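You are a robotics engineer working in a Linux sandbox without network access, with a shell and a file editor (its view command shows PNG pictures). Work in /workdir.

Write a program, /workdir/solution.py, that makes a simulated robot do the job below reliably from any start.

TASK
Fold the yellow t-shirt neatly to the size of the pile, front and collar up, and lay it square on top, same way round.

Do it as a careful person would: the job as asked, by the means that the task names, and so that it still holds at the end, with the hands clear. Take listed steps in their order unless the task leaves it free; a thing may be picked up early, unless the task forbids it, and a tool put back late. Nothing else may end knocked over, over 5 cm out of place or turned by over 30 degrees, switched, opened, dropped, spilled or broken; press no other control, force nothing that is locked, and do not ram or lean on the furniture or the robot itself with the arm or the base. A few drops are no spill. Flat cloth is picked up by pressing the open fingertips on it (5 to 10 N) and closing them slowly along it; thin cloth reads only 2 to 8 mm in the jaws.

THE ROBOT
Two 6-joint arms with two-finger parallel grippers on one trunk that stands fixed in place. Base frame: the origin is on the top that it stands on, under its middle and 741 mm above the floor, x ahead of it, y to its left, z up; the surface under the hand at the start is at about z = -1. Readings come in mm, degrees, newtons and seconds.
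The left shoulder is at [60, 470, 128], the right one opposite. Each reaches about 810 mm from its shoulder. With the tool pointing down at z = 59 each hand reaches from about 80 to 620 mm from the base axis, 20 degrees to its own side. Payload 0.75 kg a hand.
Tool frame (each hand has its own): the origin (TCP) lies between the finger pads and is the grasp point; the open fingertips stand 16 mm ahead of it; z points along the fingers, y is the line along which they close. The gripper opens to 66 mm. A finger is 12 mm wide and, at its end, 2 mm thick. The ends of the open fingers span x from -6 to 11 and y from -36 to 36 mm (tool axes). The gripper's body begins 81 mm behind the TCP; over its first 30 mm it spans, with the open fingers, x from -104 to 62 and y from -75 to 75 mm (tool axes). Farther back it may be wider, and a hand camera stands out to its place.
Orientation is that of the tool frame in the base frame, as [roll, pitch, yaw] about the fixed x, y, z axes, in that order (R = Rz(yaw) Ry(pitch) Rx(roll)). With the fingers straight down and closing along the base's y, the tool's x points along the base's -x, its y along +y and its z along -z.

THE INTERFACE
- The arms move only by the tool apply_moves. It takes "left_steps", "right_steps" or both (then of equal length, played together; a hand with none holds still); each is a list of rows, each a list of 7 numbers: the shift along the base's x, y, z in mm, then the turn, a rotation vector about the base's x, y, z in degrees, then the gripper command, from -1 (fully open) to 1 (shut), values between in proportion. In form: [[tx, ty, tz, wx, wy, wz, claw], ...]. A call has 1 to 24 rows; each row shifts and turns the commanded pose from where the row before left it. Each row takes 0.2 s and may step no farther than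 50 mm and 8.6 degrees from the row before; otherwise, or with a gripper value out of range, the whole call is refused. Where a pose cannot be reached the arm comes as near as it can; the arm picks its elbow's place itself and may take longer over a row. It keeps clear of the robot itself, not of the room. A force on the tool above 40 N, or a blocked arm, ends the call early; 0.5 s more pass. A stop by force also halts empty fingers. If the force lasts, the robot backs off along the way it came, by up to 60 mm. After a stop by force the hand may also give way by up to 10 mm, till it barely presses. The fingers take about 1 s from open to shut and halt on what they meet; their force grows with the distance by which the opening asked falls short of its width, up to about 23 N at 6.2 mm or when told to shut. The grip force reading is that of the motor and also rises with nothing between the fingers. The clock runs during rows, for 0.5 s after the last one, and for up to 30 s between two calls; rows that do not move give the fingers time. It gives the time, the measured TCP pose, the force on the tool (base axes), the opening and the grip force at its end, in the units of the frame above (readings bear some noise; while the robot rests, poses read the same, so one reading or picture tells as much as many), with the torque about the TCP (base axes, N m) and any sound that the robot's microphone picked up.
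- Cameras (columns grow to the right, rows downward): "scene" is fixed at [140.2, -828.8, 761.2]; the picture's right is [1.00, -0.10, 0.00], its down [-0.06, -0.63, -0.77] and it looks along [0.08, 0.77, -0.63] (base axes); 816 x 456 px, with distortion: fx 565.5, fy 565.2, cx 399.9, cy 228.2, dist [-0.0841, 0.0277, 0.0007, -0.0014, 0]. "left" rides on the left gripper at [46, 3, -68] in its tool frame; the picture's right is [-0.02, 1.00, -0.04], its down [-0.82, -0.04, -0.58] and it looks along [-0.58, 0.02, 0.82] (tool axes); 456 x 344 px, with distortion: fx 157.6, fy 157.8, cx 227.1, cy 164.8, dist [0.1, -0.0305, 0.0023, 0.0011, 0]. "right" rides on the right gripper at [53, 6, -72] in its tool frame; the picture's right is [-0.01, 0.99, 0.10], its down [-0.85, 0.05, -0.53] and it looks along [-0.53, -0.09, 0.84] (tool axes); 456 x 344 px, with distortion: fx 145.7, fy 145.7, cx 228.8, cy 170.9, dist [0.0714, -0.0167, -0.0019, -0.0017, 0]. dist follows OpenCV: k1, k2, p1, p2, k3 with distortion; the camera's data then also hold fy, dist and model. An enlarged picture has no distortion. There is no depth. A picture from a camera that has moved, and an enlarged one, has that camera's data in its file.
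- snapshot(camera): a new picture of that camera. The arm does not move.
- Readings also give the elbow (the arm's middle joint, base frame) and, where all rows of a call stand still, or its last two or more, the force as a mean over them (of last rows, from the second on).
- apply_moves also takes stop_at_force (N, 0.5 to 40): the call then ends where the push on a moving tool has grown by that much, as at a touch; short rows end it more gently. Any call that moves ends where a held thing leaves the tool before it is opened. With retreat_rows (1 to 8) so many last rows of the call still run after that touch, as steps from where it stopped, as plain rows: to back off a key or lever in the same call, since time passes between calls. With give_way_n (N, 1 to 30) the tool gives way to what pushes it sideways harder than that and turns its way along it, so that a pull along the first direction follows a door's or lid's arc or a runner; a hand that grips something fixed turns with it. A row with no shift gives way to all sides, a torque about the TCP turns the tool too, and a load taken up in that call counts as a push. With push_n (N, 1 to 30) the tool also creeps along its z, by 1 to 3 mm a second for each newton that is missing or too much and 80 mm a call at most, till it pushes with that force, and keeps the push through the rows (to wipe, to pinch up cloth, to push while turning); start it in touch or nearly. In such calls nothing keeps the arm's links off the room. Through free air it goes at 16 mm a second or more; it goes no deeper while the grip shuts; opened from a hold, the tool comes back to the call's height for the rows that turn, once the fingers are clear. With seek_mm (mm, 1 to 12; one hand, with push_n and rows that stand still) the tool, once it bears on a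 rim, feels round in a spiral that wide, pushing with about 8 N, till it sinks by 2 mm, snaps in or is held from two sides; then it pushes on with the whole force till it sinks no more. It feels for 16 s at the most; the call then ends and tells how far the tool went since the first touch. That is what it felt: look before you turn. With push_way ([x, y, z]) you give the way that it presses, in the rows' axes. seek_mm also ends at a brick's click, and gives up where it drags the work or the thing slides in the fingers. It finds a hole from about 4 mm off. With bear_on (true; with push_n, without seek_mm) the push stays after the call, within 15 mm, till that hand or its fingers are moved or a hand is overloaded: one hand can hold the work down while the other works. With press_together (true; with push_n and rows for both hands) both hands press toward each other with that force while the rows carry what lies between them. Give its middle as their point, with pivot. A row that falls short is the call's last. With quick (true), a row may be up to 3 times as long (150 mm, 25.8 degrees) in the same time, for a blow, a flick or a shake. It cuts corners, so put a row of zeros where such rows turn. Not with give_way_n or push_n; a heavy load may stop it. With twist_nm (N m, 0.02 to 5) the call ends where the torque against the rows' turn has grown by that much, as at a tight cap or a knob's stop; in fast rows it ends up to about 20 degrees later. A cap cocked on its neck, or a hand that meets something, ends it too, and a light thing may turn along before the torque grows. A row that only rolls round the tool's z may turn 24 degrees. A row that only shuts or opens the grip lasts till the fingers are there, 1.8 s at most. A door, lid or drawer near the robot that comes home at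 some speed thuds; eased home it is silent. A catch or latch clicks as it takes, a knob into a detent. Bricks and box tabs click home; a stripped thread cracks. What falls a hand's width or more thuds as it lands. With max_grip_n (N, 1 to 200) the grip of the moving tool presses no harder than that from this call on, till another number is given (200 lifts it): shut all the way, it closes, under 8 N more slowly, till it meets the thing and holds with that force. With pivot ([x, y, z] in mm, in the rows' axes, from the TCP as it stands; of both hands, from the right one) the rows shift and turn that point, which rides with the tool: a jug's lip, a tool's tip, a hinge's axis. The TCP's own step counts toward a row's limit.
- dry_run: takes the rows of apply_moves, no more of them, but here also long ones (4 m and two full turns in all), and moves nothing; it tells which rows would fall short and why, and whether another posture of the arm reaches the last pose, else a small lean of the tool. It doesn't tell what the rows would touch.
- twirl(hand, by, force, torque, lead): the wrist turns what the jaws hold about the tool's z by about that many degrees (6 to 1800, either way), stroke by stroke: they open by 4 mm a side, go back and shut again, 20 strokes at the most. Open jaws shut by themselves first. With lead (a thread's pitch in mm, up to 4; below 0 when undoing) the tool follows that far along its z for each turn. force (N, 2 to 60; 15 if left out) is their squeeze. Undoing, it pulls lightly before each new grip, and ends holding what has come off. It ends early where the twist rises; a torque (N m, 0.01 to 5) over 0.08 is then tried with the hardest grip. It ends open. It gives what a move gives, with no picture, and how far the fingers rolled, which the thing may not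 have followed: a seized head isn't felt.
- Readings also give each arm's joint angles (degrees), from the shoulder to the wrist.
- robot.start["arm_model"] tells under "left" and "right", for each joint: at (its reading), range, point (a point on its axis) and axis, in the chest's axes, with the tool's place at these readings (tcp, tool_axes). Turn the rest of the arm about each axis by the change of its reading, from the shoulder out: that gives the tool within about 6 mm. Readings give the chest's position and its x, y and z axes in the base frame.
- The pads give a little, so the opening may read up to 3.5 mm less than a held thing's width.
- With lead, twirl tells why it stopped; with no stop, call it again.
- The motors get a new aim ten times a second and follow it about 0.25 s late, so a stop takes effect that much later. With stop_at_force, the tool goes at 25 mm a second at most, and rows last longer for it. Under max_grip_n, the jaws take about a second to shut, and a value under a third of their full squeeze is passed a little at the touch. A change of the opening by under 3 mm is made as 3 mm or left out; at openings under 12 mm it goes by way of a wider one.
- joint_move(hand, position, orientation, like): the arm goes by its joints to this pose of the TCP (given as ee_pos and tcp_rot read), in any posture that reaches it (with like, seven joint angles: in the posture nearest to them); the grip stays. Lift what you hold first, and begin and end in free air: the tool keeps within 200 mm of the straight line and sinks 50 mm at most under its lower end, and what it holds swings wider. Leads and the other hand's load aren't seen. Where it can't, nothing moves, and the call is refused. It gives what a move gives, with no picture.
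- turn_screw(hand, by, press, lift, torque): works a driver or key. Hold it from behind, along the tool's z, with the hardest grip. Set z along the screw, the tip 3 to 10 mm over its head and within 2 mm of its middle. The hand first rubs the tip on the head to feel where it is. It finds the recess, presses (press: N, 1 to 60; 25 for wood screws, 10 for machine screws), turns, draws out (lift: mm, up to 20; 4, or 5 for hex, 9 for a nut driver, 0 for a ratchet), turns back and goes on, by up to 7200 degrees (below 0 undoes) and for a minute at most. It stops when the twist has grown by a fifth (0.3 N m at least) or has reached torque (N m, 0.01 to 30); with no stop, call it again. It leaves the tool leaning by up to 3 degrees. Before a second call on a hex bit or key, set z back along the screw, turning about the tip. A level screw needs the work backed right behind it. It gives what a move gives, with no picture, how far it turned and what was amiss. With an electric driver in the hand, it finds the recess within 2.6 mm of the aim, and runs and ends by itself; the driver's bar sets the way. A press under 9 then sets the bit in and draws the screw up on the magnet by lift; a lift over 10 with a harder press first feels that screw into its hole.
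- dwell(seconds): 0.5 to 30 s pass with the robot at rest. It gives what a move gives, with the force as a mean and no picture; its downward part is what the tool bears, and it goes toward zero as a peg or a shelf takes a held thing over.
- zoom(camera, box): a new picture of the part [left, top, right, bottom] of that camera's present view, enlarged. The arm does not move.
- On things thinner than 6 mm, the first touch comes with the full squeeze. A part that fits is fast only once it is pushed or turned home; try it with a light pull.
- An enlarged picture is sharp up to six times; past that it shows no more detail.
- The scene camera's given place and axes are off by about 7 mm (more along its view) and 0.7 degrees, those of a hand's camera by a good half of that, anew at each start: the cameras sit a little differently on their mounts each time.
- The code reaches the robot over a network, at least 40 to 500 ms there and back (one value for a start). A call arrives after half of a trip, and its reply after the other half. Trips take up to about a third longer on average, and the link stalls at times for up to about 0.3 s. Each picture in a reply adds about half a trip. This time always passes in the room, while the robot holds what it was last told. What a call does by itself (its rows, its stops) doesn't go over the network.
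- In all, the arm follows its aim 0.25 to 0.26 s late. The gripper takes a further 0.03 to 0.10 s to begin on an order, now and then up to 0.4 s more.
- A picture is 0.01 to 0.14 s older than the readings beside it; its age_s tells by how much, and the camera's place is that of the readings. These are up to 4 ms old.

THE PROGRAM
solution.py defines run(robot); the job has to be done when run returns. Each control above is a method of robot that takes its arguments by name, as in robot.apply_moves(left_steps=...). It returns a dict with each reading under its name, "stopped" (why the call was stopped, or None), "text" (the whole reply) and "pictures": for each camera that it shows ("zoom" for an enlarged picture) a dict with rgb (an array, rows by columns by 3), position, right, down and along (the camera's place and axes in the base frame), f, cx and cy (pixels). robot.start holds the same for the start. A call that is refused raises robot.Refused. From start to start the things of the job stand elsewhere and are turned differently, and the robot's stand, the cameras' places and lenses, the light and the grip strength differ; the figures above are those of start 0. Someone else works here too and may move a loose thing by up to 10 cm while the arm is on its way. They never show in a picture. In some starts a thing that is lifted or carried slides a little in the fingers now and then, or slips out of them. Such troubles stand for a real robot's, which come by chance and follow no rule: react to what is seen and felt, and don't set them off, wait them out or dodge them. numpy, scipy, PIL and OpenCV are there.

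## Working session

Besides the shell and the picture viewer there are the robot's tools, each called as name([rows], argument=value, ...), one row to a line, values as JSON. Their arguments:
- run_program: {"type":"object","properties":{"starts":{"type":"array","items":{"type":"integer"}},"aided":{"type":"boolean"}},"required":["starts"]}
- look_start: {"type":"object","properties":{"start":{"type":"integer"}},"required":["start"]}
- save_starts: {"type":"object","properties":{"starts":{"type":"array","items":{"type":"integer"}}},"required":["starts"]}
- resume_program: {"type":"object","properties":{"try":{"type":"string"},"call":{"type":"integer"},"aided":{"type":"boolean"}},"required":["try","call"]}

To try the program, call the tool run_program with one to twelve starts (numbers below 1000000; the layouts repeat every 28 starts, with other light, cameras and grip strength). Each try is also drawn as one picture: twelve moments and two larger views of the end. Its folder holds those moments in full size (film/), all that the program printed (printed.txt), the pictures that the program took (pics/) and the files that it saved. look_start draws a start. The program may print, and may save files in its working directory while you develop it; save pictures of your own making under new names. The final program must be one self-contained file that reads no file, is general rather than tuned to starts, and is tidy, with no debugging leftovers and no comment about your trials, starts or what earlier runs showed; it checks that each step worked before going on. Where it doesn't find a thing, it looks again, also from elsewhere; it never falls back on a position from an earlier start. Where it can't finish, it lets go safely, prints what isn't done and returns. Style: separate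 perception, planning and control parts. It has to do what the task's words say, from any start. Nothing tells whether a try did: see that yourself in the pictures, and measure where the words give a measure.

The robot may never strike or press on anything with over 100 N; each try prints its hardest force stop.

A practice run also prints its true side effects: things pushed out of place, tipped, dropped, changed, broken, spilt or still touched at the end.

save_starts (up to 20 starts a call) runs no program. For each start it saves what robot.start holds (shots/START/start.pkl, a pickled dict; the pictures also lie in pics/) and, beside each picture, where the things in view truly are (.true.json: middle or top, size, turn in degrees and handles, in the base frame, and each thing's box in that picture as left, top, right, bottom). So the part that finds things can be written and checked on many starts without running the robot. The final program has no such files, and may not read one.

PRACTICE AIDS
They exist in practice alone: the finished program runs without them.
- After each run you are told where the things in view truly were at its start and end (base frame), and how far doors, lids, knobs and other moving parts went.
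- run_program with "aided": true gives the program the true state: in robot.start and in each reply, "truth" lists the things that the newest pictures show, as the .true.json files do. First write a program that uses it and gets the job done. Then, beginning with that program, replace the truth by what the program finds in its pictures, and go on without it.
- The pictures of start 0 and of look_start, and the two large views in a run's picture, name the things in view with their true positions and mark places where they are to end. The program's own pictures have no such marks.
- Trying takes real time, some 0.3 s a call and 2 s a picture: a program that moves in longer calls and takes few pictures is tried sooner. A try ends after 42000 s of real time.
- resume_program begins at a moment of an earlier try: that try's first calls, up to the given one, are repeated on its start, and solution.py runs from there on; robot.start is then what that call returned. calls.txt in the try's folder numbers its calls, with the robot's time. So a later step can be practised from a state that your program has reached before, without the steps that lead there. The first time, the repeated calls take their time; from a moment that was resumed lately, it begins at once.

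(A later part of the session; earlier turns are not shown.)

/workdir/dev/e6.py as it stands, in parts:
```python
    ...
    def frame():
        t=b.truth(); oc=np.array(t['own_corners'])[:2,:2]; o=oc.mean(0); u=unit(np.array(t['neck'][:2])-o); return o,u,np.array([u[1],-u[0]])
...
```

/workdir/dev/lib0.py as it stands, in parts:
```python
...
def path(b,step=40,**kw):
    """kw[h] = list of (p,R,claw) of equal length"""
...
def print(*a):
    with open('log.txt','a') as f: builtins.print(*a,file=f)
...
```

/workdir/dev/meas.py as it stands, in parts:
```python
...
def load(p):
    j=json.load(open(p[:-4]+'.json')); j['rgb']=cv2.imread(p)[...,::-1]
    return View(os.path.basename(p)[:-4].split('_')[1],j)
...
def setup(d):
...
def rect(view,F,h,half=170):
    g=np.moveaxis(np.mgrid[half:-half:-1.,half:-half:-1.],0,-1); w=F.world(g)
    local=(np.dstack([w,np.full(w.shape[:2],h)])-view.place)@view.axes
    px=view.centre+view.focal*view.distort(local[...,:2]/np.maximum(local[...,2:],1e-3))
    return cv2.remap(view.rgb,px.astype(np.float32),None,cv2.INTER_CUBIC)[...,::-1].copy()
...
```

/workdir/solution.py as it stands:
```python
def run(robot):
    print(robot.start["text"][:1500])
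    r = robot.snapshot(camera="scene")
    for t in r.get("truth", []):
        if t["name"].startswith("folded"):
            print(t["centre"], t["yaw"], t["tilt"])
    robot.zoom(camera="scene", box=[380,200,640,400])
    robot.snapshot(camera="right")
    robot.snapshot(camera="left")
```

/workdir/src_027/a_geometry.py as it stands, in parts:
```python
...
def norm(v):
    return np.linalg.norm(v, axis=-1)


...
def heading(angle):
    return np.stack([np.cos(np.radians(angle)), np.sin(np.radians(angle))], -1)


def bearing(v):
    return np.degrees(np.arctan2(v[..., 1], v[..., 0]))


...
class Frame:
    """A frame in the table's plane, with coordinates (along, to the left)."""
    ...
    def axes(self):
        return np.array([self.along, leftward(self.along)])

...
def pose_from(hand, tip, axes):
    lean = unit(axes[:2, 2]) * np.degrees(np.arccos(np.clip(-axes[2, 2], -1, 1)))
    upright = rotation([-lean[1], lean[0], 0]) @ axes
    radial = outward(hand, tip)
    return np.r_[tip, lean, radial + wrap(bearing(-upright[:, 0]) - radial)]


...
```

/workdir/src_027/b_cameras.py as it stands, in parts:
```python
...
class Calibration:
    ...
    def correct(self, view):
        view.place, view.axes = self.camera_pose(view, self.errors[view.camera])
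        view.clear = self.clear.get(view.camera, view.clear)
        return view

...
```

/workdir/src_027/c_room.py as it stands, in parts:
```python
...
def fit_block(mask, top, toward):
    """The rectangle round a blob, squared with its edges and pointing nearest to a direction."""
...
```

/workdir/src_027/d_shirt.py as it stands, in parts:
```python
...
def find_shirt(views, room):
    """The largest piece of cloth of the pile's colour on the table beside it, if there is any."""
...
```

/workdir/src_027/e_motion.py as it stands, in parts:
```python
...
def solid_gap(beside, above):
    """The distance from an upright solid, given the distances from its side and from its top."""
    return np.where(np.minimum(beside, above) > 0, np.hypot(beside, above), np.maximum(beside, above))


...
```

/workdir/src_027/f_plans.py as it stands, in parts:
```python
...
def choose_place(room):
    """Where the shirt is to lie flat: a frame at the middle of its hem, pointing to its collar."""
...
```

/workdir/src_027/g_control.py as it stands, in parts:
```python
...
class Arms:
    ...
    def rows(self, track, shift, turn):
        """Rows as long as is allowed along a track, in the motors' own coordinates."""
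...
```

resume_program(try="027_start107", call=109, aided=true)

```text
start 107: the program ran to its end; ended at 149 s after 4 calls; force stops 0; side effects: kids tee is still touched; picture: runs/030_start107/film.png
truly, at the start (base frame, mm): yellow t-shirt middle [155.0, 224.0, 23.0], its own corners (two of the hem, then the upper outer ends) [[173.0, 220.0, -2.0], [130.0, 271.0, -2.0], [103.0, 303.0, 2.0], [232.0, 162.0, -2.0]], the middle of its top edge [135.0, 337.0, -2.0], 24% lying open; picnic flask middle [370.0, -749.0, 83.0], turned -84.0 degrees; picnic beaker middle [276.0, -760.0, 38.0], turned -84.0 degrees; paper plates box middle [682.0, -704.0, 157.0], turned -76.0 degrees; folded yellow t-shirt middle [146.0, -253.0, 49.0], turned -76.0 degrees; folded yellow t-shirt middle [157.0, -247.0, 28.0], turned -75.0 degrees; price sign middle [605.0, -189.0, 48.0], turned -110.0 degrees; folded yellow t-shirt middle [150.0, -244.0, 7.0], turned -77.0 degrees; picnic beaker middle [182.0, -771.0, 38.0], turned -84.0 degrees
truly, at the end (base frame, mm): yellow t-shirt middle [307.0, 117.0, 0.0], its own corners (two of the hem, then the upper outer ends) [[519.0, -43.0, 1.0], [539.0, 251.0, 7.0], [211.0, 341.0, 4.0], [187.0, -102.0, 7.0]], the middle of its top edge [113.0, 126.0, -1.0], 96% lying open; folded yellow t-shirt middle [150.0, -244.0, 7.0], turned -77.0 degrees; folded yellow t-shirt middle [157.0, -247.0, 28.0], turned -75.0 degrees; folded yellow t-shirt middle [125.0, -247.0, 49.0], turned -88.0 degrees; price sign middle [605.0, -189.0, 48.0], turned -110.0 degrees
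t: 148.5
left_ee_pos: [219.6, 344.7, 15.2]
left_tcp_rot: [179.4, 0.5, -162.2]
left_force: [0.4, -1.8, 9.3]
left_mean force: [0.18, -1.34, 7.67]
left_torque: [-0.02, 0.05, 0.08]
left_opening: 3.6
left_grip_force: 3.6
left_joint angles: [38.9, -11.5, 0.0, 148.3, -1.1, 43.4, 57.4]
left_elbow: [59.1, 471.0, 434.1]
right_ee_pos: [191.9, -97.9, 14.8]
right_tcp_rot: [177.4, -3.6, -15.3]
right_force: [1.0, 0.2, 8.0]
right_mean force: [0.06, -0.57, 7.8]
right_torque: [0.08, 0.06, 0.02]
right_opening: 2.5
right_grip_force: 26.2
right_joint angles: [72.4, 20.2, 0.0, 105.5, -4.5, 56.9, -89.7]
right_elbow: [108.1, -318.0, 388.8]
left joints allow a turn about the tool's z of: [230.0, -110.0]
right joints allow a turn about the tool's z of: [260.0, -80.0]
chest position: [0.1, 0.3, 128.1]
chest axes: [[1.0, 0.0, 0.0001], [0.0, 1.0, 0.0001], [-0.0001, -0.0001, 1.0]]
[150.0, -244.0, 7.0] -77.0 0
[157.0, -247.0, 28.0] -75.0 0
[125.0, -247.0, 49.0] -88.0 0
```

```bash
cd /workdir; ls runs/030_start107/pics | tail -8; python - <<'EOF'
import cv2,glob,numpy as np
ps=sorted(glob.glob('/workdir/runs/030_start107/pics/*.png'))[-4:]
ims=[cv2.resize(cv2.imread(p),(760,560)) for p in ps]
cv2.imwrite('/workdir/pics/w3.png',np.vstack([np.hstack(ims[:2]),np.hstack(ims[2:])]))
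EOF
```

```text
133_scene.json
133_scene.png
134_zoom.json
134_zoom.png
135_right.json
135_right.png
136_left.json
136_left.png
```

View /workdir/pics/w3.png

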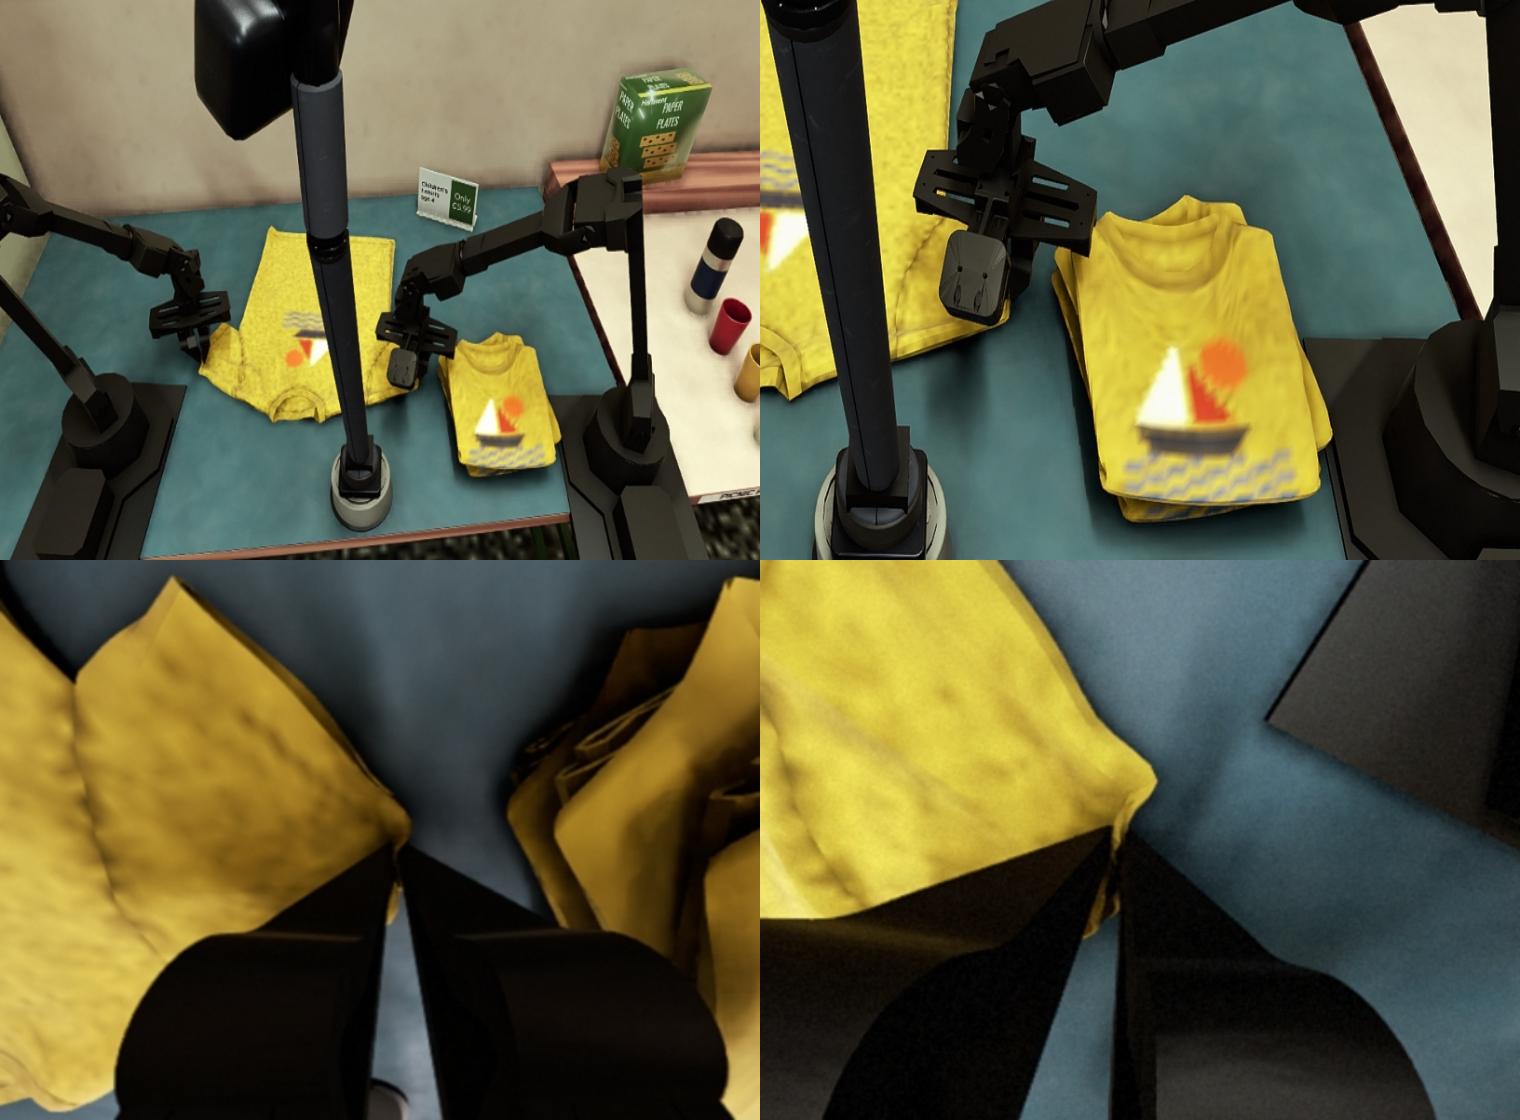

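resume_program(try="027_start107", call=108, aided=true)

```text
start 107: the program ran to its end; ended at 142 s after 4 calls; force stops 0; side effects: kids pile is still touched; kids tee is still touched; picture: runs/031_start107/film.png
truly, at the start (base frame, mm): yellow t-shirt middle [155.0, 224.0, 23.0], its own corners (two of the hem, then the upper outer ends) [[173.0, 220.0, -2.0], [130.0, 271.0, -2.0], [103.0, 303.0, 2.0], [232.0, 162.0, -2.0]], the middle of its top edge [135.0, 337.0, -2.0], 24% lying open; picnic flask middle [370.0, -749.0, 83.0], turned -84.0 degrees; picnic beaker middle [276.0, -760.0, 38.0], turned -84.0 degrees; paper plates box middle [682.0, -704.0, 157.0], turned -76.0 degrees; folded yellow t-shirt middle [146.0, -253.0, 49.0], turned -76.0 degrees; folded yellow t-shirt middle [157.0, -247.0, 28.0], turned -75.0 degrees; price sign middle [605.0, -189.0, 48.0], turned -110.0 degrees; folded yellow t-shirt middle [150.0, -244.0, 7.0], turned -77.0 degrees; picnic beaker middle [182.0, -771.0, 38.0], turned -84.0 degrees
truly, at the end (base frame, mm): yellow t-shirt middle [311.0, 118.0, 1.0], its own corners (two of the hem, then the upper outer ends) [[519.0, -44.0, 1.0], [548.0, 253.0, 2.0], [207.0, 350.0, 7.0], [187.0, -102.0, 10.0]], the middle of its top edge [113.0, 129.0, -1.0], 96% lying open; folded yellow t-shirt middle [150.0, -244.0, 7.0], turned -77.0 degrees; folded yellow t-shirt middle [157.0, -247.0, 28.0], turned -75.0 degrees; folded yellow t-shirt middle [125.0, -247.0, 48.0], turned -88.0 degrees; price sign middle [605.0, -189.0, 48.0], turned -110.0 degrees
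t: 141.7
left_ee_pos: [217.5, 345.6, 26.0]
left_tcp_rot: [178.7, 0.3, -162.2]
left_force: [0.3, -1.7, 1.9]
left_torque: [0.02, 0.05, 0.08]
left_opening: 45.5
left_grip_force: 0.1
left_joint angles: [39.2, -13.5, 0.0, 147.4, -1.2, 47.1, 57.7]
left_elbow: [51.0, 478.1, 434.0]
right_ee_pos: [190.1, -102.0, 19.7]
right_tcp_rot: [176.5, -3.4, -15.4]
right_force: [-0.5, -2.7, 2.6]
right_torque: [-0.04, -0.01, 0.0]
right_opening: 45.4
right_grip_force: 0.1
right_joint angles: [72.4, 19.5, 0.0, 105.6, -4.2, 58.3, -89.9]
right_elbow: [106.9, -320.9, 391.1]
left joints allow a turn about the tool's z of: [230.0, -110.0]
right joints allow a turn about the tool's z of: [260.0, -80.0]
chest position: [0.1, 0.3, 128.1]
chest axes: [[1.0, 0.0, 0.0], [0.0, 1.0, 0.0], [0.0, 0.0, 1.0]]
[150.0, -244.0, 7.0] -77.0 0
[157.0, -247.0, 28.0] -75.0 0
[125.0, -247.0, 48.0] -88.0 0
```

```bash
cd /workdir; cp dev/solution_027.py solution.py; python - <<'EOF'
import cv2,glob,numpy as np
ps=sorted(glob.glob('/workdir/runs/031_start107/pics/*.png'))[-3:-1]
ims=[cv2.resize(cv2.imread(p),(900,680)) for p in ps]
ims=[(255*(i/255.)**0.55).astype(np.uint8) for i in ims]
cv2.imwrite('/workdir/pics/w3.png',np.hstack(ims))
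EOF
```

```text
(no output)
```

View /workdir/pics/w3.png

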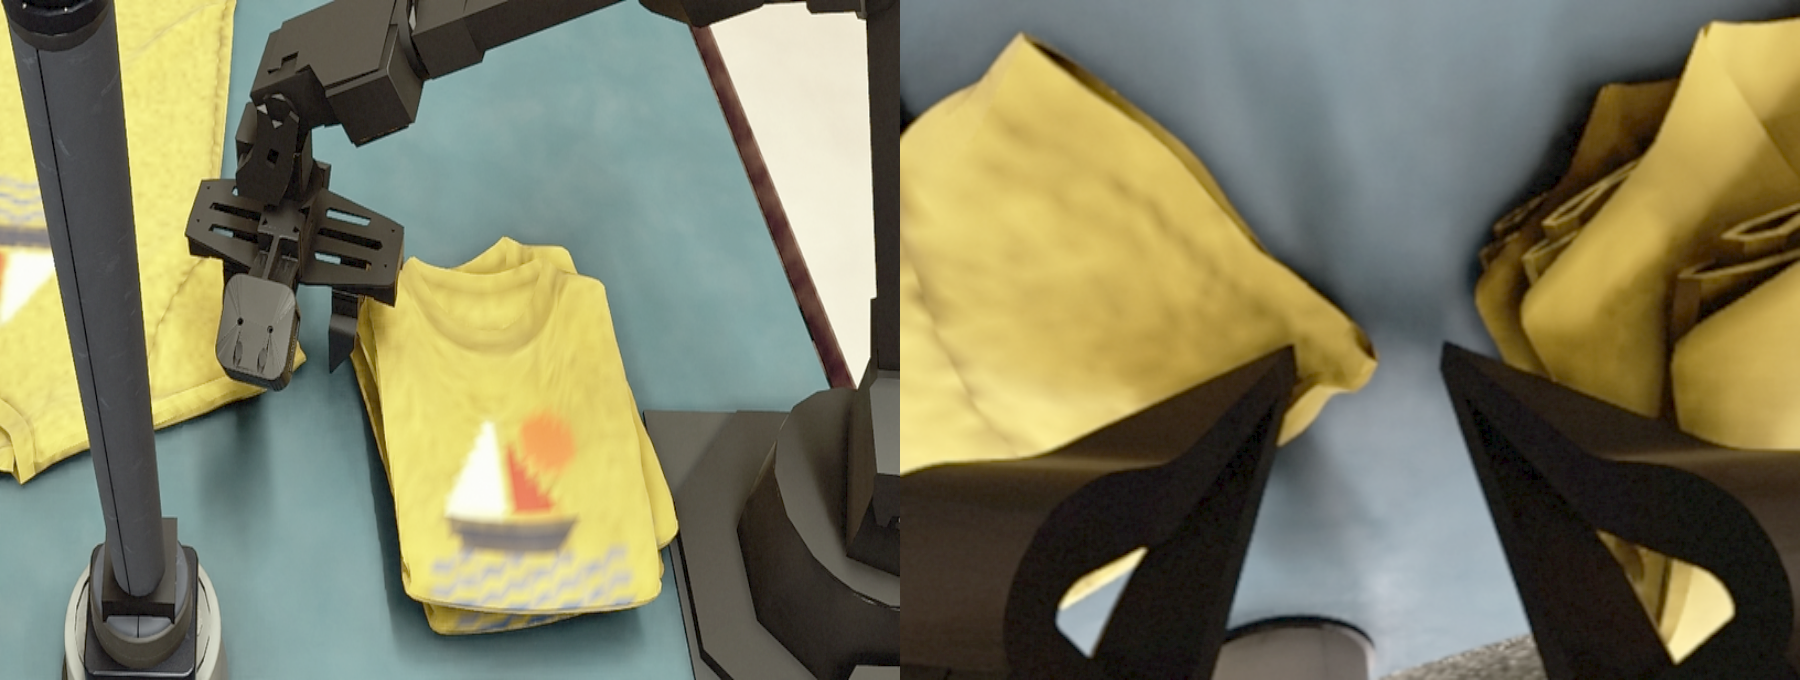

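```bash
cd /workdir/dev; cat > near2.py <<'EOF'
from meas import *
def one(d):
    cal,room,ps=setup(d); room.table=room.pile.top-59; P=room.pile; pl=choose_place(room)
    out=[f"{d[-3:]} pile {P.frame.origin.round()} {bearing(P.frame.along):.0f} place {pl.origin} {bearing(-pl.along):.0f} things {room.things.mean(0).round() if len(room.things) else None}"]
    n=0
    for p in ps[25:]:
        j=json.load(open(p[:-4]+'.json'))
        if j['position'][2]>250: continue
        n+=1
        v=cal.correct(load(p)); shift,turn=cal.mounts[v.camera]; tool=v.axes@turn.T; tip=v.place-tool@shift
        pose=pose_from(v.camera,tip,tool); tip[2]=room.table
        hull=np.array([[x,s*(23+2+0.41*h),-h] for s in (1,-1) for h in range(0,98,4) for x in (-5-.2*h,8+.25*h)])
        w=tip+hull@tool.T; g=solid_gap(P.gap(w),w[:,2]-P.top).min()
        if g<28: out.append(f"    {os.path.basename(p)} {pose.round()} tip gap {P.gap(tip):.0f} hull gap {g:.0f}")
    out[0]+=f' pinches {n}'
    pickle.dump(dict(table=room.table,wall=(room.wall.origin,room.wall.along),things=room.things,pile=(P.frame.origin,P.frame.along,P.size,P.top)),open(d+'/room.pkl','wb'))
    return '\n'.join(out)
ds=sorted(glob.glob(f'/workdir/runs/{sys.argv[1]}_start*'))
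with Pool(2) as pool: print('\n'.join(pool.map(one,ds)))
EOF
python near2.py 027; cat t_plan.py | head -50
```

```text
100 pile [ 284. -283.] 31 place [550.  80.] 0 things [ 552. -321.] pinches 20
    080_right.png [276. -93.  46.   1.  -0.  31.] tip gap 75 hull gap 24
    102_right.png [ 251. -131.   47.    1.   -1.  -21.] tip gap 54 hull gap 12
    224_right.png [ 234. -156.   49.    4.   -0.    4.] tip gap 43 hull gap -4
101 pile [ 137. -203.] 26 place [510. 110.] -10 things [ 574. -247.] pinches 51
    165_left.png [161. -55.  49.  18.  -9. -25.] tip gap 28 hull gap 2
    397_right.png [185. -42.  54.   5.  -5. -45.] tip gap 29 hull gap 5
    468_right.png [150. -27.  54.  -0.   1. 153.] tip gap 58 hull gap 9
    586_left.png [141. -50.  49.  11.  -3. -11.] tip gap 41 hull gap 0
102 pile [ 223. -275.] 20 place [550.  90.] 0 things [ 428. -317.] pinches 44
    102_right.png [ 253. -127.   56.   20.   -9.  -20.] tip gap 35 hull gap 3
    114_right.png [ 255. -129.   58.   20.   -8.  -20.] tip gap 33 hull gap -0
    141_right.png [ 240. -134.   54.   22.  -13.  -26.] tip gap 32 hull gap 8
    165_right.png [ 189. -104.   58.   -1.    0.  163.] tip gap 79 hull gap 23
    265_left.png [ 211. -145.   53.   34.  -11.  -17.] tip gap 33 hull gap 7
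    484_right.png [ 252. -109.   56.   -0.    0.  134.] tip gap 52 hull gap 10
    515_left.png [ 215. -148.   49.   31.  -11.  -16.] tip gap 28 hull gap 2
103 pile [ 134. -223.] -22 place [540. 120.] 0 things [ 502. -286.] pinches 38
    103_right.png [255. -86.  54.  -1.   0. 152.] tip gap 79 hull gap 26
    127_right.png [201. -89.  53.  -0.   0. 155.] tip gap 56 hull gap 5
    171_right.png [228. -80.  52.  -0.   0. 157.] tip gap 74 hull gap 23
    226_right.png [ 192. -115.   56.  -18.   -4.   10.] tip gap 29 hull gap -9
    382_right.png [237. -99.  51.  -0.   0. 153.] tip gap 60 hull gap 8
    437_right.png [ 201. -112.   54.   -6.   -0.    2.] tip gap 35 hull gap -10
104 pile [ 141. -233.] 8 place [550. 110.] -5 things [ 481. -329.] pinches 41
    100_right.png [224. -67.  52.  -0.   0. 151.] tip gap 59 hull gap 5
    124_right.png [185. -72.  53.  -0.   1. 158.] tip gap 60 hull gap 4
    169_right.png [199. -82.  54.  -0.   1. 158.] tip gap 48 hull gap -4
    221_left.png [ 224. -100.   51.   34.  -17.  -23.] tip gap 26 hull gap -2
    415_right.png [221. -54.  53.  -0.   0. 150.] tip gap 73 hull gap 18
    465_left.png [211. -77.  39.   7.   0.  -4.] tip gap 51 hull gap 2
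105 pile [ 178. -246.] -15 place [550. 110.] 0 things [ 525. -429.] pinches 16
    104_right.png [ 258. -113.   55.    0.   -1.  -15.] tip gap 56 hull gap 8
    126_right.png [210. -91.  54.  -0.   0. 165.] tip gap 66 hull gap 15
    185_left.png [234. -80.  50.   3.  -1.   2.] tip gap 82 hull gap 25
106 pile [ 153. -268.] -31 place [550.  80.] 0 things [ 512. -305.] pinches 14
    163_right.png [ 244. -166.   59.    1.   -0.    7.] tip gap 41 hull gap -7
107 pile [ 142. -253.] 15 place [550. 100.] -5 things [ 536. -378.] pinches 68
    102_right.png [244. -60.  49.  -1.   0. 144.] tip gap 77 hull gap 21
    126_right.png [193. -92.  50.  -1.  -0. 163.] tip gap 50 hull gap -3
    226_left.png [ 203. -112.   45.   32.  -13.  -20.] tip gap 28 hull gap 1
    236_left.png [ 200. -114.   42.   31.  -14.  -21.] tip gap 27 hull gap 0
    258_right.png [ 188. -119.   48.   16.  -10.  -31.] tip gap 25 hull gap -5
    336_right.png [200. -83.  52.   1.   1.  -2.] tip gap 56 hull gap 3
    502_right.png [238. -53.  48.  -1.  -0. 145.] tip gap 83 hull gap 27
    533_left.png [ 198. -113.   42.   31.  -13.  -20.] tip gap 29 hull gap 1
    782_left.png [186. -65.  39.   1.   1.  -1.] tip gap 78 hull gap 22
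108 pile [ 265. -198.] 16 place [540. 120.] -5 things [ 544. -272.] pinches 14
    165_left.png [190. -89.  52.  33. -13. -19.] tip gap 31 hull gap 4
109 pile [ 241. -223.] 12 place [550. 100.] -5 things [ 595. -244.] pinches 50
    103_right.png [239. -85.  43.   8.  -4. -19.] tip gap 42 hull gap -0
    115_right.png [240. -88.  47.   8.  -3. -19.] tip gap 39 hull gap -4
    142_right.png [226. -97.  43.  19. -14. 145.] tip gap 33 hull gap 3
    293_left.png [ 191. -112.   43.   31.  -15.  -22.] tip gap 26 hull gap -1
    463_right.png [305. -62.  44.  -0.   1. 131.] tip gap 51 hull gap 6
    486_right.png [304. -84.  43.  13.  -9. 145.] tip gap 30 hull gap -5
    538_left.png [171. -61.  29.  -0.   2.  -2.] tip gap 80 hull gap 22
110 pile [ 246. -219.] -9 place [550. 120.] -5 things [ 545. -316.] pinches 20
    248_left.png [201. -72.  54. -11.  -2.   3.] tip gap 45 hull gap -1
111 pile [ 136. -202.] -13 place [520. 130.] -5 things [ 487. -280.] pinches 66
    078_right.png [212. -74.  51.  -0.  -1.  24.] tip gap 49 hull gap -2
    100_right.png [206. -45.  52.  -0.   0. 152.] tip gap 75 hull gap 20
    124_right.png [151. -32.  53.  -0.   0. 154.] tip gap 76 hull gap 20
    172_right.png [203. -38.  52.  -0.   0. 141.] tip gap 81 hull gap 24
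    226_left.png [ 177.  -85.   44.  -25.   -8. -167.] tip gap 30 hull gap -5
    435_right.png [203. -55.  53.   0.   0. 150.] tip gap 65 hull gap 9
    484_right.png [204. -78.  54.   1.   0.   6.] tip gap 42 hull gap -7
    664_right.png [ 226. -102.   53.  -29.  -10.   14.] tip gap 24 hull gap -9
    711_left.png [185. -54.  44.   0.   0.  -6.] tip gap 62 hull gap 9
from looks import *
for r in runs(sys.argv[1]):
    last=None; out=[]
    for l in open(r+'/log.txt'):
        if l.startswith('SAVED') and 'look' in l: f=r+'/%03d_look.pkl'%int(l.split()[1])
        if l.startswith('RECOVER'): last=None
        if l.startswith('LIFT'):
            d=pickle.load(open(f,'rb')); j=jobof(d); j.last=last; old=j.place; j.place=choose_place(j.room); s=find_shirt(d['views'],j.room); fu=s.printed or last=='sleeves'; last,pair=j.next_corners(s)
            H=list(spreading_holds(s,last,pair,fu,j.place,j.room))
            try: h,g=choose_hold(j.planner,H); out+=[last,h.route.start.round(),round(h.cost)]
            except Setback: out+=[last,'FAIL']; why(j.planner,H)
    print(r[-7:],old.origin,j.place.origin,bearing(-j.place.along).round(),*out)
```

```bash
cd /workdir/dev; cmp ../solution.py solution_027.py && echo same; cat seq2.py | head -60; echo ----; cat dry.py; echo ----; cat hook.py; ls ../runs | grep -E '^02[3-6]' | tr '\n' ' '
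```

```text
same
from seq import *
from fin import final
def stages(r):
    E=events(r); out=[]; cur=None
    for e,f in E:
        if e=='lies_flat:True': cur=[f]; out.append(cur)
        elif e.startswith('is_strip') and cur: cur[1:]=[f]
        elif e.startswith('is_parcel') and cur: cur[2:]=[f]
        elif e=='stack' and cur:
            ps=[p for p in sorted(glob.glob(r+'/*_pile.pkl')) if p>f and pickle.load(open(p,'rb'))['state']['last']=='stack']; cur[3:]=ps[:1]
    return out
if __name__=='__main__':
    ims=[]
    for r in runs(sys.argv[1]):
        for fs in stages(r):
            ims+=[draw(f,x=(40,580),y=(-130,410)) for f in fs[:2]]+[draw(f,x=(30,400),y=(-70,300)) for f in fs[2:3]]+[final(f) for f in fs[3:]]+[np.zeros((270,270,3),np.uint8)]*(4-len(fs))
            o=[]
            for f in fs[1:3]:
                d=pickle.load(open(f,'rb')); j=jobof(d); s=find_shirt(d['views'],j.room); b=fit_block(s.mask,0,j.place.along)
                o+=[b.size.round(),'%.2f'%(s.area/b.size.prod()),[round(s.width_at(b.frame,u*b.size[0])) for u in(-0.4,0,0.3)]]
            for f in fs[3:]:
                d=pickle.load(open(f,'rb')); j=jobof(d); p=j.room.pile
                try: m=PileTop(d['views'],j.room,p.top+20).mask
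                except Setback: continue
                l=p.frame.local(MAP[m]); o+=['over',np.r_[l.max(0)-p.size/2,-l.min(0)-p.size/2].round(),'neck',tr(d) and p.frame.local(np.array(tr(d)['neck'])).round()]
            print(r[-7:],*o)
    mont(ims,'/workdir/pics/m.png',8,int(sys.argv[2]))
----
from seq2 import *
from fake import Fake
Arms.view=lambda s,c:None; Shirt.shift_seen=lambda *a,**k:np.zeros(2); Job.find_pile_again=lambda s:None
R=[os.path.abspath(r) for r in runs(sys.argv[1])][:int(sys.argv[2])]; os.chdir('/tmp')
for r in R:
    for fs in stages(r):
        for f,step in zip(fs,('fold_sides','fold_half','stack')):
          for st in (step,)+(('spread',) if step=='fold_sides' else ('fetch',) if step=='fold_half' else ()):
            d=pickle.load(open(f,'rb')); j=jobof(d); s=find_shirt(d['views'],j.room); j.stackings=0; j.lifts=[]
            F=Fake(0); F.start=F.r=dict(d['reading'],text='',stopped=None); j.arms=Arms(F,j.calibration,j.planner); j.arms.aim=d['aim']
            try: getattr(j,st)(s); o='ok'
            except Setback as e: o=e
            print(r[-7:],st,o,end='; ')
    print()
----
# ---------------------------------------------------------------- development harness
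import sys, types, pickle, time, json, os, traceback, glob, builtins
np.set_printoptions(precision=1, suppress=True, linewidth=220)
_m=types.ModuleType('sol'); sys.modules['sol']=_m
for _k,_v in list(globals().items()):
    if isinstance(_v,type) and _v.__module__==__name__: _v.__module__='sol'; setattr(_m,_k,_v)
def log(*a):
    with open('log.txt','a') as f: builtins.print(*a,file=f)
def START(): return int(os.getcwd().split('start')[1].split('_')[0].split('/')[0])
class Spy:
    def __init__(s,robot): s._r=robot; s.start=robot.start; s.Refused=robot.Refused; s.n=0; s.truth=robot.start.get('truth')
    def __getattr__(s,k):
        def f(**kw):
            s.n+=1; t=time.time()
            try: r=getattr(s._r,k)(**kw)
            except s.Refused as e: log('  REFUSED',e); raise
            if r.get('truth'): s.truth=r['truth']
            if k=='apply_moves':
                A=s.job.arms; A.reading=r; P=A.poses(); who='/'.join(x.name for x in traceback.extract_stack()[-5:-2])
                for i,h in enumerate(HANDS):
                    if h+'_steps' in kw: log('  #%d [%.0f] t%.0f'%(s.n,time.time()-t,r['t']),who,len(kw[h+'_steps']),h[0],A.aim[i].round().astype(int),'err',(P[i]-A.aim[i])[:3],'F',r[h+'_force'],'op',r[h+'_opening'])
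                ex=[l[:170] for l in r['text'].split('\n') if ':' in l and not any(l.startswith(k) for k in('t:','left_','right_','chest','left joints','right joints'))]
                if ex or r['stopped']: log('   !!',r['stopped'],ex)
            return r
        return f
def _wrap(owner,name,post):
    old=owner[name] if isinstance(owner,dict) else getattr(owner,name)
    def new(*a,**k):
        r=None
        try: r=old(*a,**k); return r
        finally: post(a,r)
    owner.__setitem__(name,new) if isinstance(owner,dict) else setattr(owner,name,new)
def instrument(robot):
    spy=Spy(robot)
    def save(kind,**d):
        d.update(state={k:v for k,v in spy.job.__dict__.items() if k!='arms'},truth=spy.truth,aim=spy.job.arms.aim,claws=spy.job.arms.claws,reading={k:v for k,v in spy.job.arms.reading.items() if k!='pictures'})
        pickle.dump(d,open('%03d_%s.pkl'%(spy.n,kind),'wb')); log('SAVED',spy.n,kind)
    _wrap(globals(),'find_shirt',lambda a,r:save('look',views=a[0]))
    _wrap(Job,'choose_lift',lambda a,r:log('LIFT',r and r[0]))
    for n in ('lies_flat','is_strip','is_parcel','lies_square'): _wrap(globals(),n,lambda a,r,n=n:log('CHECK',n,r))
    for n in ('fetch','take_off_pile','fold_sides','fold_half','stack'): _wrap(Job,n,lambda a,r,n=n:log('DID',n))
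    _wrap(Job,'survey',lambda a,r:log('ROOM',a[0].room.pile,a[0].room.table,a[0].room.wall,a[0].place))
    _wrap(globals(),'map_room',lambda a,r:(save('survey',views=a[0],points=a[1]),log({k:v for k,v in spy.job.calibration.errors.items()})))
    _wrap(Job,'views_of',lambda a,r:save('pile',views=r))
    _wrap(Shirt,'shift_seen',lambda a,r:(log('SHIFT',a[1].camera,a[2],r),pickle.dump((a[1],a[2],a[3],r,a[0].edge,spy.job.arms.poses()),open('%03d_hover_%s.pk'%(spy.n,a[1].camera),'wb'))))
    _wrap(Setback,'__init__',lambda a,r:any(x.name in('choose_hold','free_track','patient_track') for x in traceback.extract_stack()) and 'safe' in a[1] or log('SETBACK',a[1:]))
    old=Job.__init__
    def init(job,rb):
        spy.job=job
        if robot.start.get('t',1)==0: return old(job,rb)
        f=[f for f in open('/workdir/dev/resume.txt').read().split() if 'start%d/'%START() in f][0]; d=pickle.load(open(f,'rb')); job.__dict__.update(d['state']); spy.n=int(os.path.basename(f)[:3])
        spy.start=d['reading']; job.arms=Arms(spy,job.calibration,job.planner); job.arms.aim=d['aim']; job.arms.claws=d['claws']
    Job.__init__=init
    return spy
023_start27 024_start31 024_start32 024_start33 024_start35 024_start37 024_start38 024_start39 024_start40 024_start43 024_start47 024_start48 024_start49 025_start50 025_start52 025_start53 025_start54 025_start57 025_start58 025_start62 025_start64 025_start69 025_start71 025_start73 025_start79 026_start80 026_start81 026_start82 026_start83 026_start84 026_start85 026_start86 026_start87 026_start88 026_start89 026_start90 026_start91 
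```

```bash
cd /workdir/dev; cat > stg.py <<'EOF'
from meas import *
def groups(room,ps):
    G=[]
    for p in ps[25:]:
        q=np.array(json.load(open(p[:-4]+'.json'))['position']); n=int(os.path.basename(p).split('_')[0])
        kind='c' if q[2]<250 else 'P' if norm(q[:2]-room.pile.frame.origin)<22 and abs(q[2]-room.pile.top-420)<14 else 'L'
        if G and G[-1][0]==kind and n-G[-1][2]<=(2 if kind=='c' else 4): G[-1][1].append(p); G[-1][2]=n
        else: G.append([kind,[p],n])
    return G
def one(d):
    cal,room,ps=setup(d); room.table=room.pile.top-59; P=room.pile; pl=choose_place(room); G=groups(room,ps)
    s=''.join({'c':'2' if len(g[1])==2 else g[1][0].split('_')[-1][0],'P':'P','L':'.'}[g[0]] for g in G)
    out=[d[-3:]+' '+s]; rows=[]
    F=Frame(np.array([320.,130]),heading(0))
    def tile(g,label):
        vs=[cal.correct(load(p)) for p in g[1]]; sh=find_shirt(vs,room); b=fit_block(sh.mask,0,pl.along)
        im=cv2.resize(rect(vs[0],F,0,280),(210,210),interpolation=cv2.INTER_AREA)
        ok={'flat':lies_flat,'strip':is_strip,'parcel':is_parcel}[label](sh,P,pl.along)
        cv2.putText(im,f'{d[-3:]}/{g[2]} {b.size[0]:.0f}x{b.size[1]:.0f} {sh.area/b.size.prod():.2f}',(2,14),0,0.45,(255,255,255) if ok else (0,0,255),1 if ok else 2)
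        return im
    for m in re.finditer(r'\.[lr]{4,}\.(2+\.)?(P2+P)?',s):
        i=m.start(); j=s.index('.',i+1); row=[tile(G[i],'flat'),tile(G[j],'strip')]
        if m.group(1): row.append(tile(G[m.end(1)-1],'parcel'))
        if m.group(2):
            a,b=[rect(cal.correct(load(p)),P.frame,P.top+20) for p in G[m.end(2)-1][1][:2]]
            im=np.where(a.max(-1,keepdims=True)>0,a,b); cv2.rectangle(im,(75,55),(265,285),(0,0,255) if m.end()<len(s) else (255,255,255),2); row.append(cv2.resize(im,(210,210),interpolation=cv2.INTER_AREA))
        rows.append(np.hstack(row+[row[0]*0]*(4-len(row))))
    return '\n'.join(out),rows
if __name__=='__main__':
    ds=sorted(glob.glob(f'/workdir/runs/{sys.argv[1]}_start*'))
    with Pool(2) as pool: R=pool.map(one,ds)
    print('\n'.join(t for t,_ in R)); T=sum((r for _,r in R),[])
    if len(T)%2: T.append(T[0]*0)
    cv2.imwrite('/workdir/pics/stg.png',np.vstack([np.hstack(T[i:i+2]) for i in range(0,len(T),2)]))
EOF
python stg.py 027
```

```text
100 .2.2.2.2.2.2.rrll.2.P2P
101 .2.2.2.rlll.2.P2P.lP.2P.2.2.2.2.2.2.22.2.2.2.2.2.rlll.2.P2P
102 .2.22P.2.2.2.2.2.rlll.2.P2P.2.2.2.2.2.2.rlll.2.P2P
103 .2.2.2.2.2.2.rrll.2P.2.2.2.2.2.2.rrll.2.P2P
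104 .2.2.2.2.2.2.rlll.l.2.2.2.2.2.2.2.2.rlll.2.P2P
105 .2.2.2.2.rlll.2.P2P
106 .2.2.2.rrll.2.P2P
107 .2.2.2.2.2.2.rllP.2.2.2.rrll.2.l.2.2.2.2.2.rlll.2.P2P.22.2.2.2.2.2.rlll.2.P2P
108 .2.2.2.rlll.2.P2P
109 .2.22P.2.2.22P.22.2.rlllP.2.2.2.2P.2.2.2.2.2.rlll.2.P2P
110 .2.2.2P.2.2.2.rlll.2.P2P
111 .2.2.2.2.2.2.rlll.l.22P.22.2.2.2.2.2.2.rrll.2.l.2P.2.2.2.2.2.2.rlll.2.P2P
```

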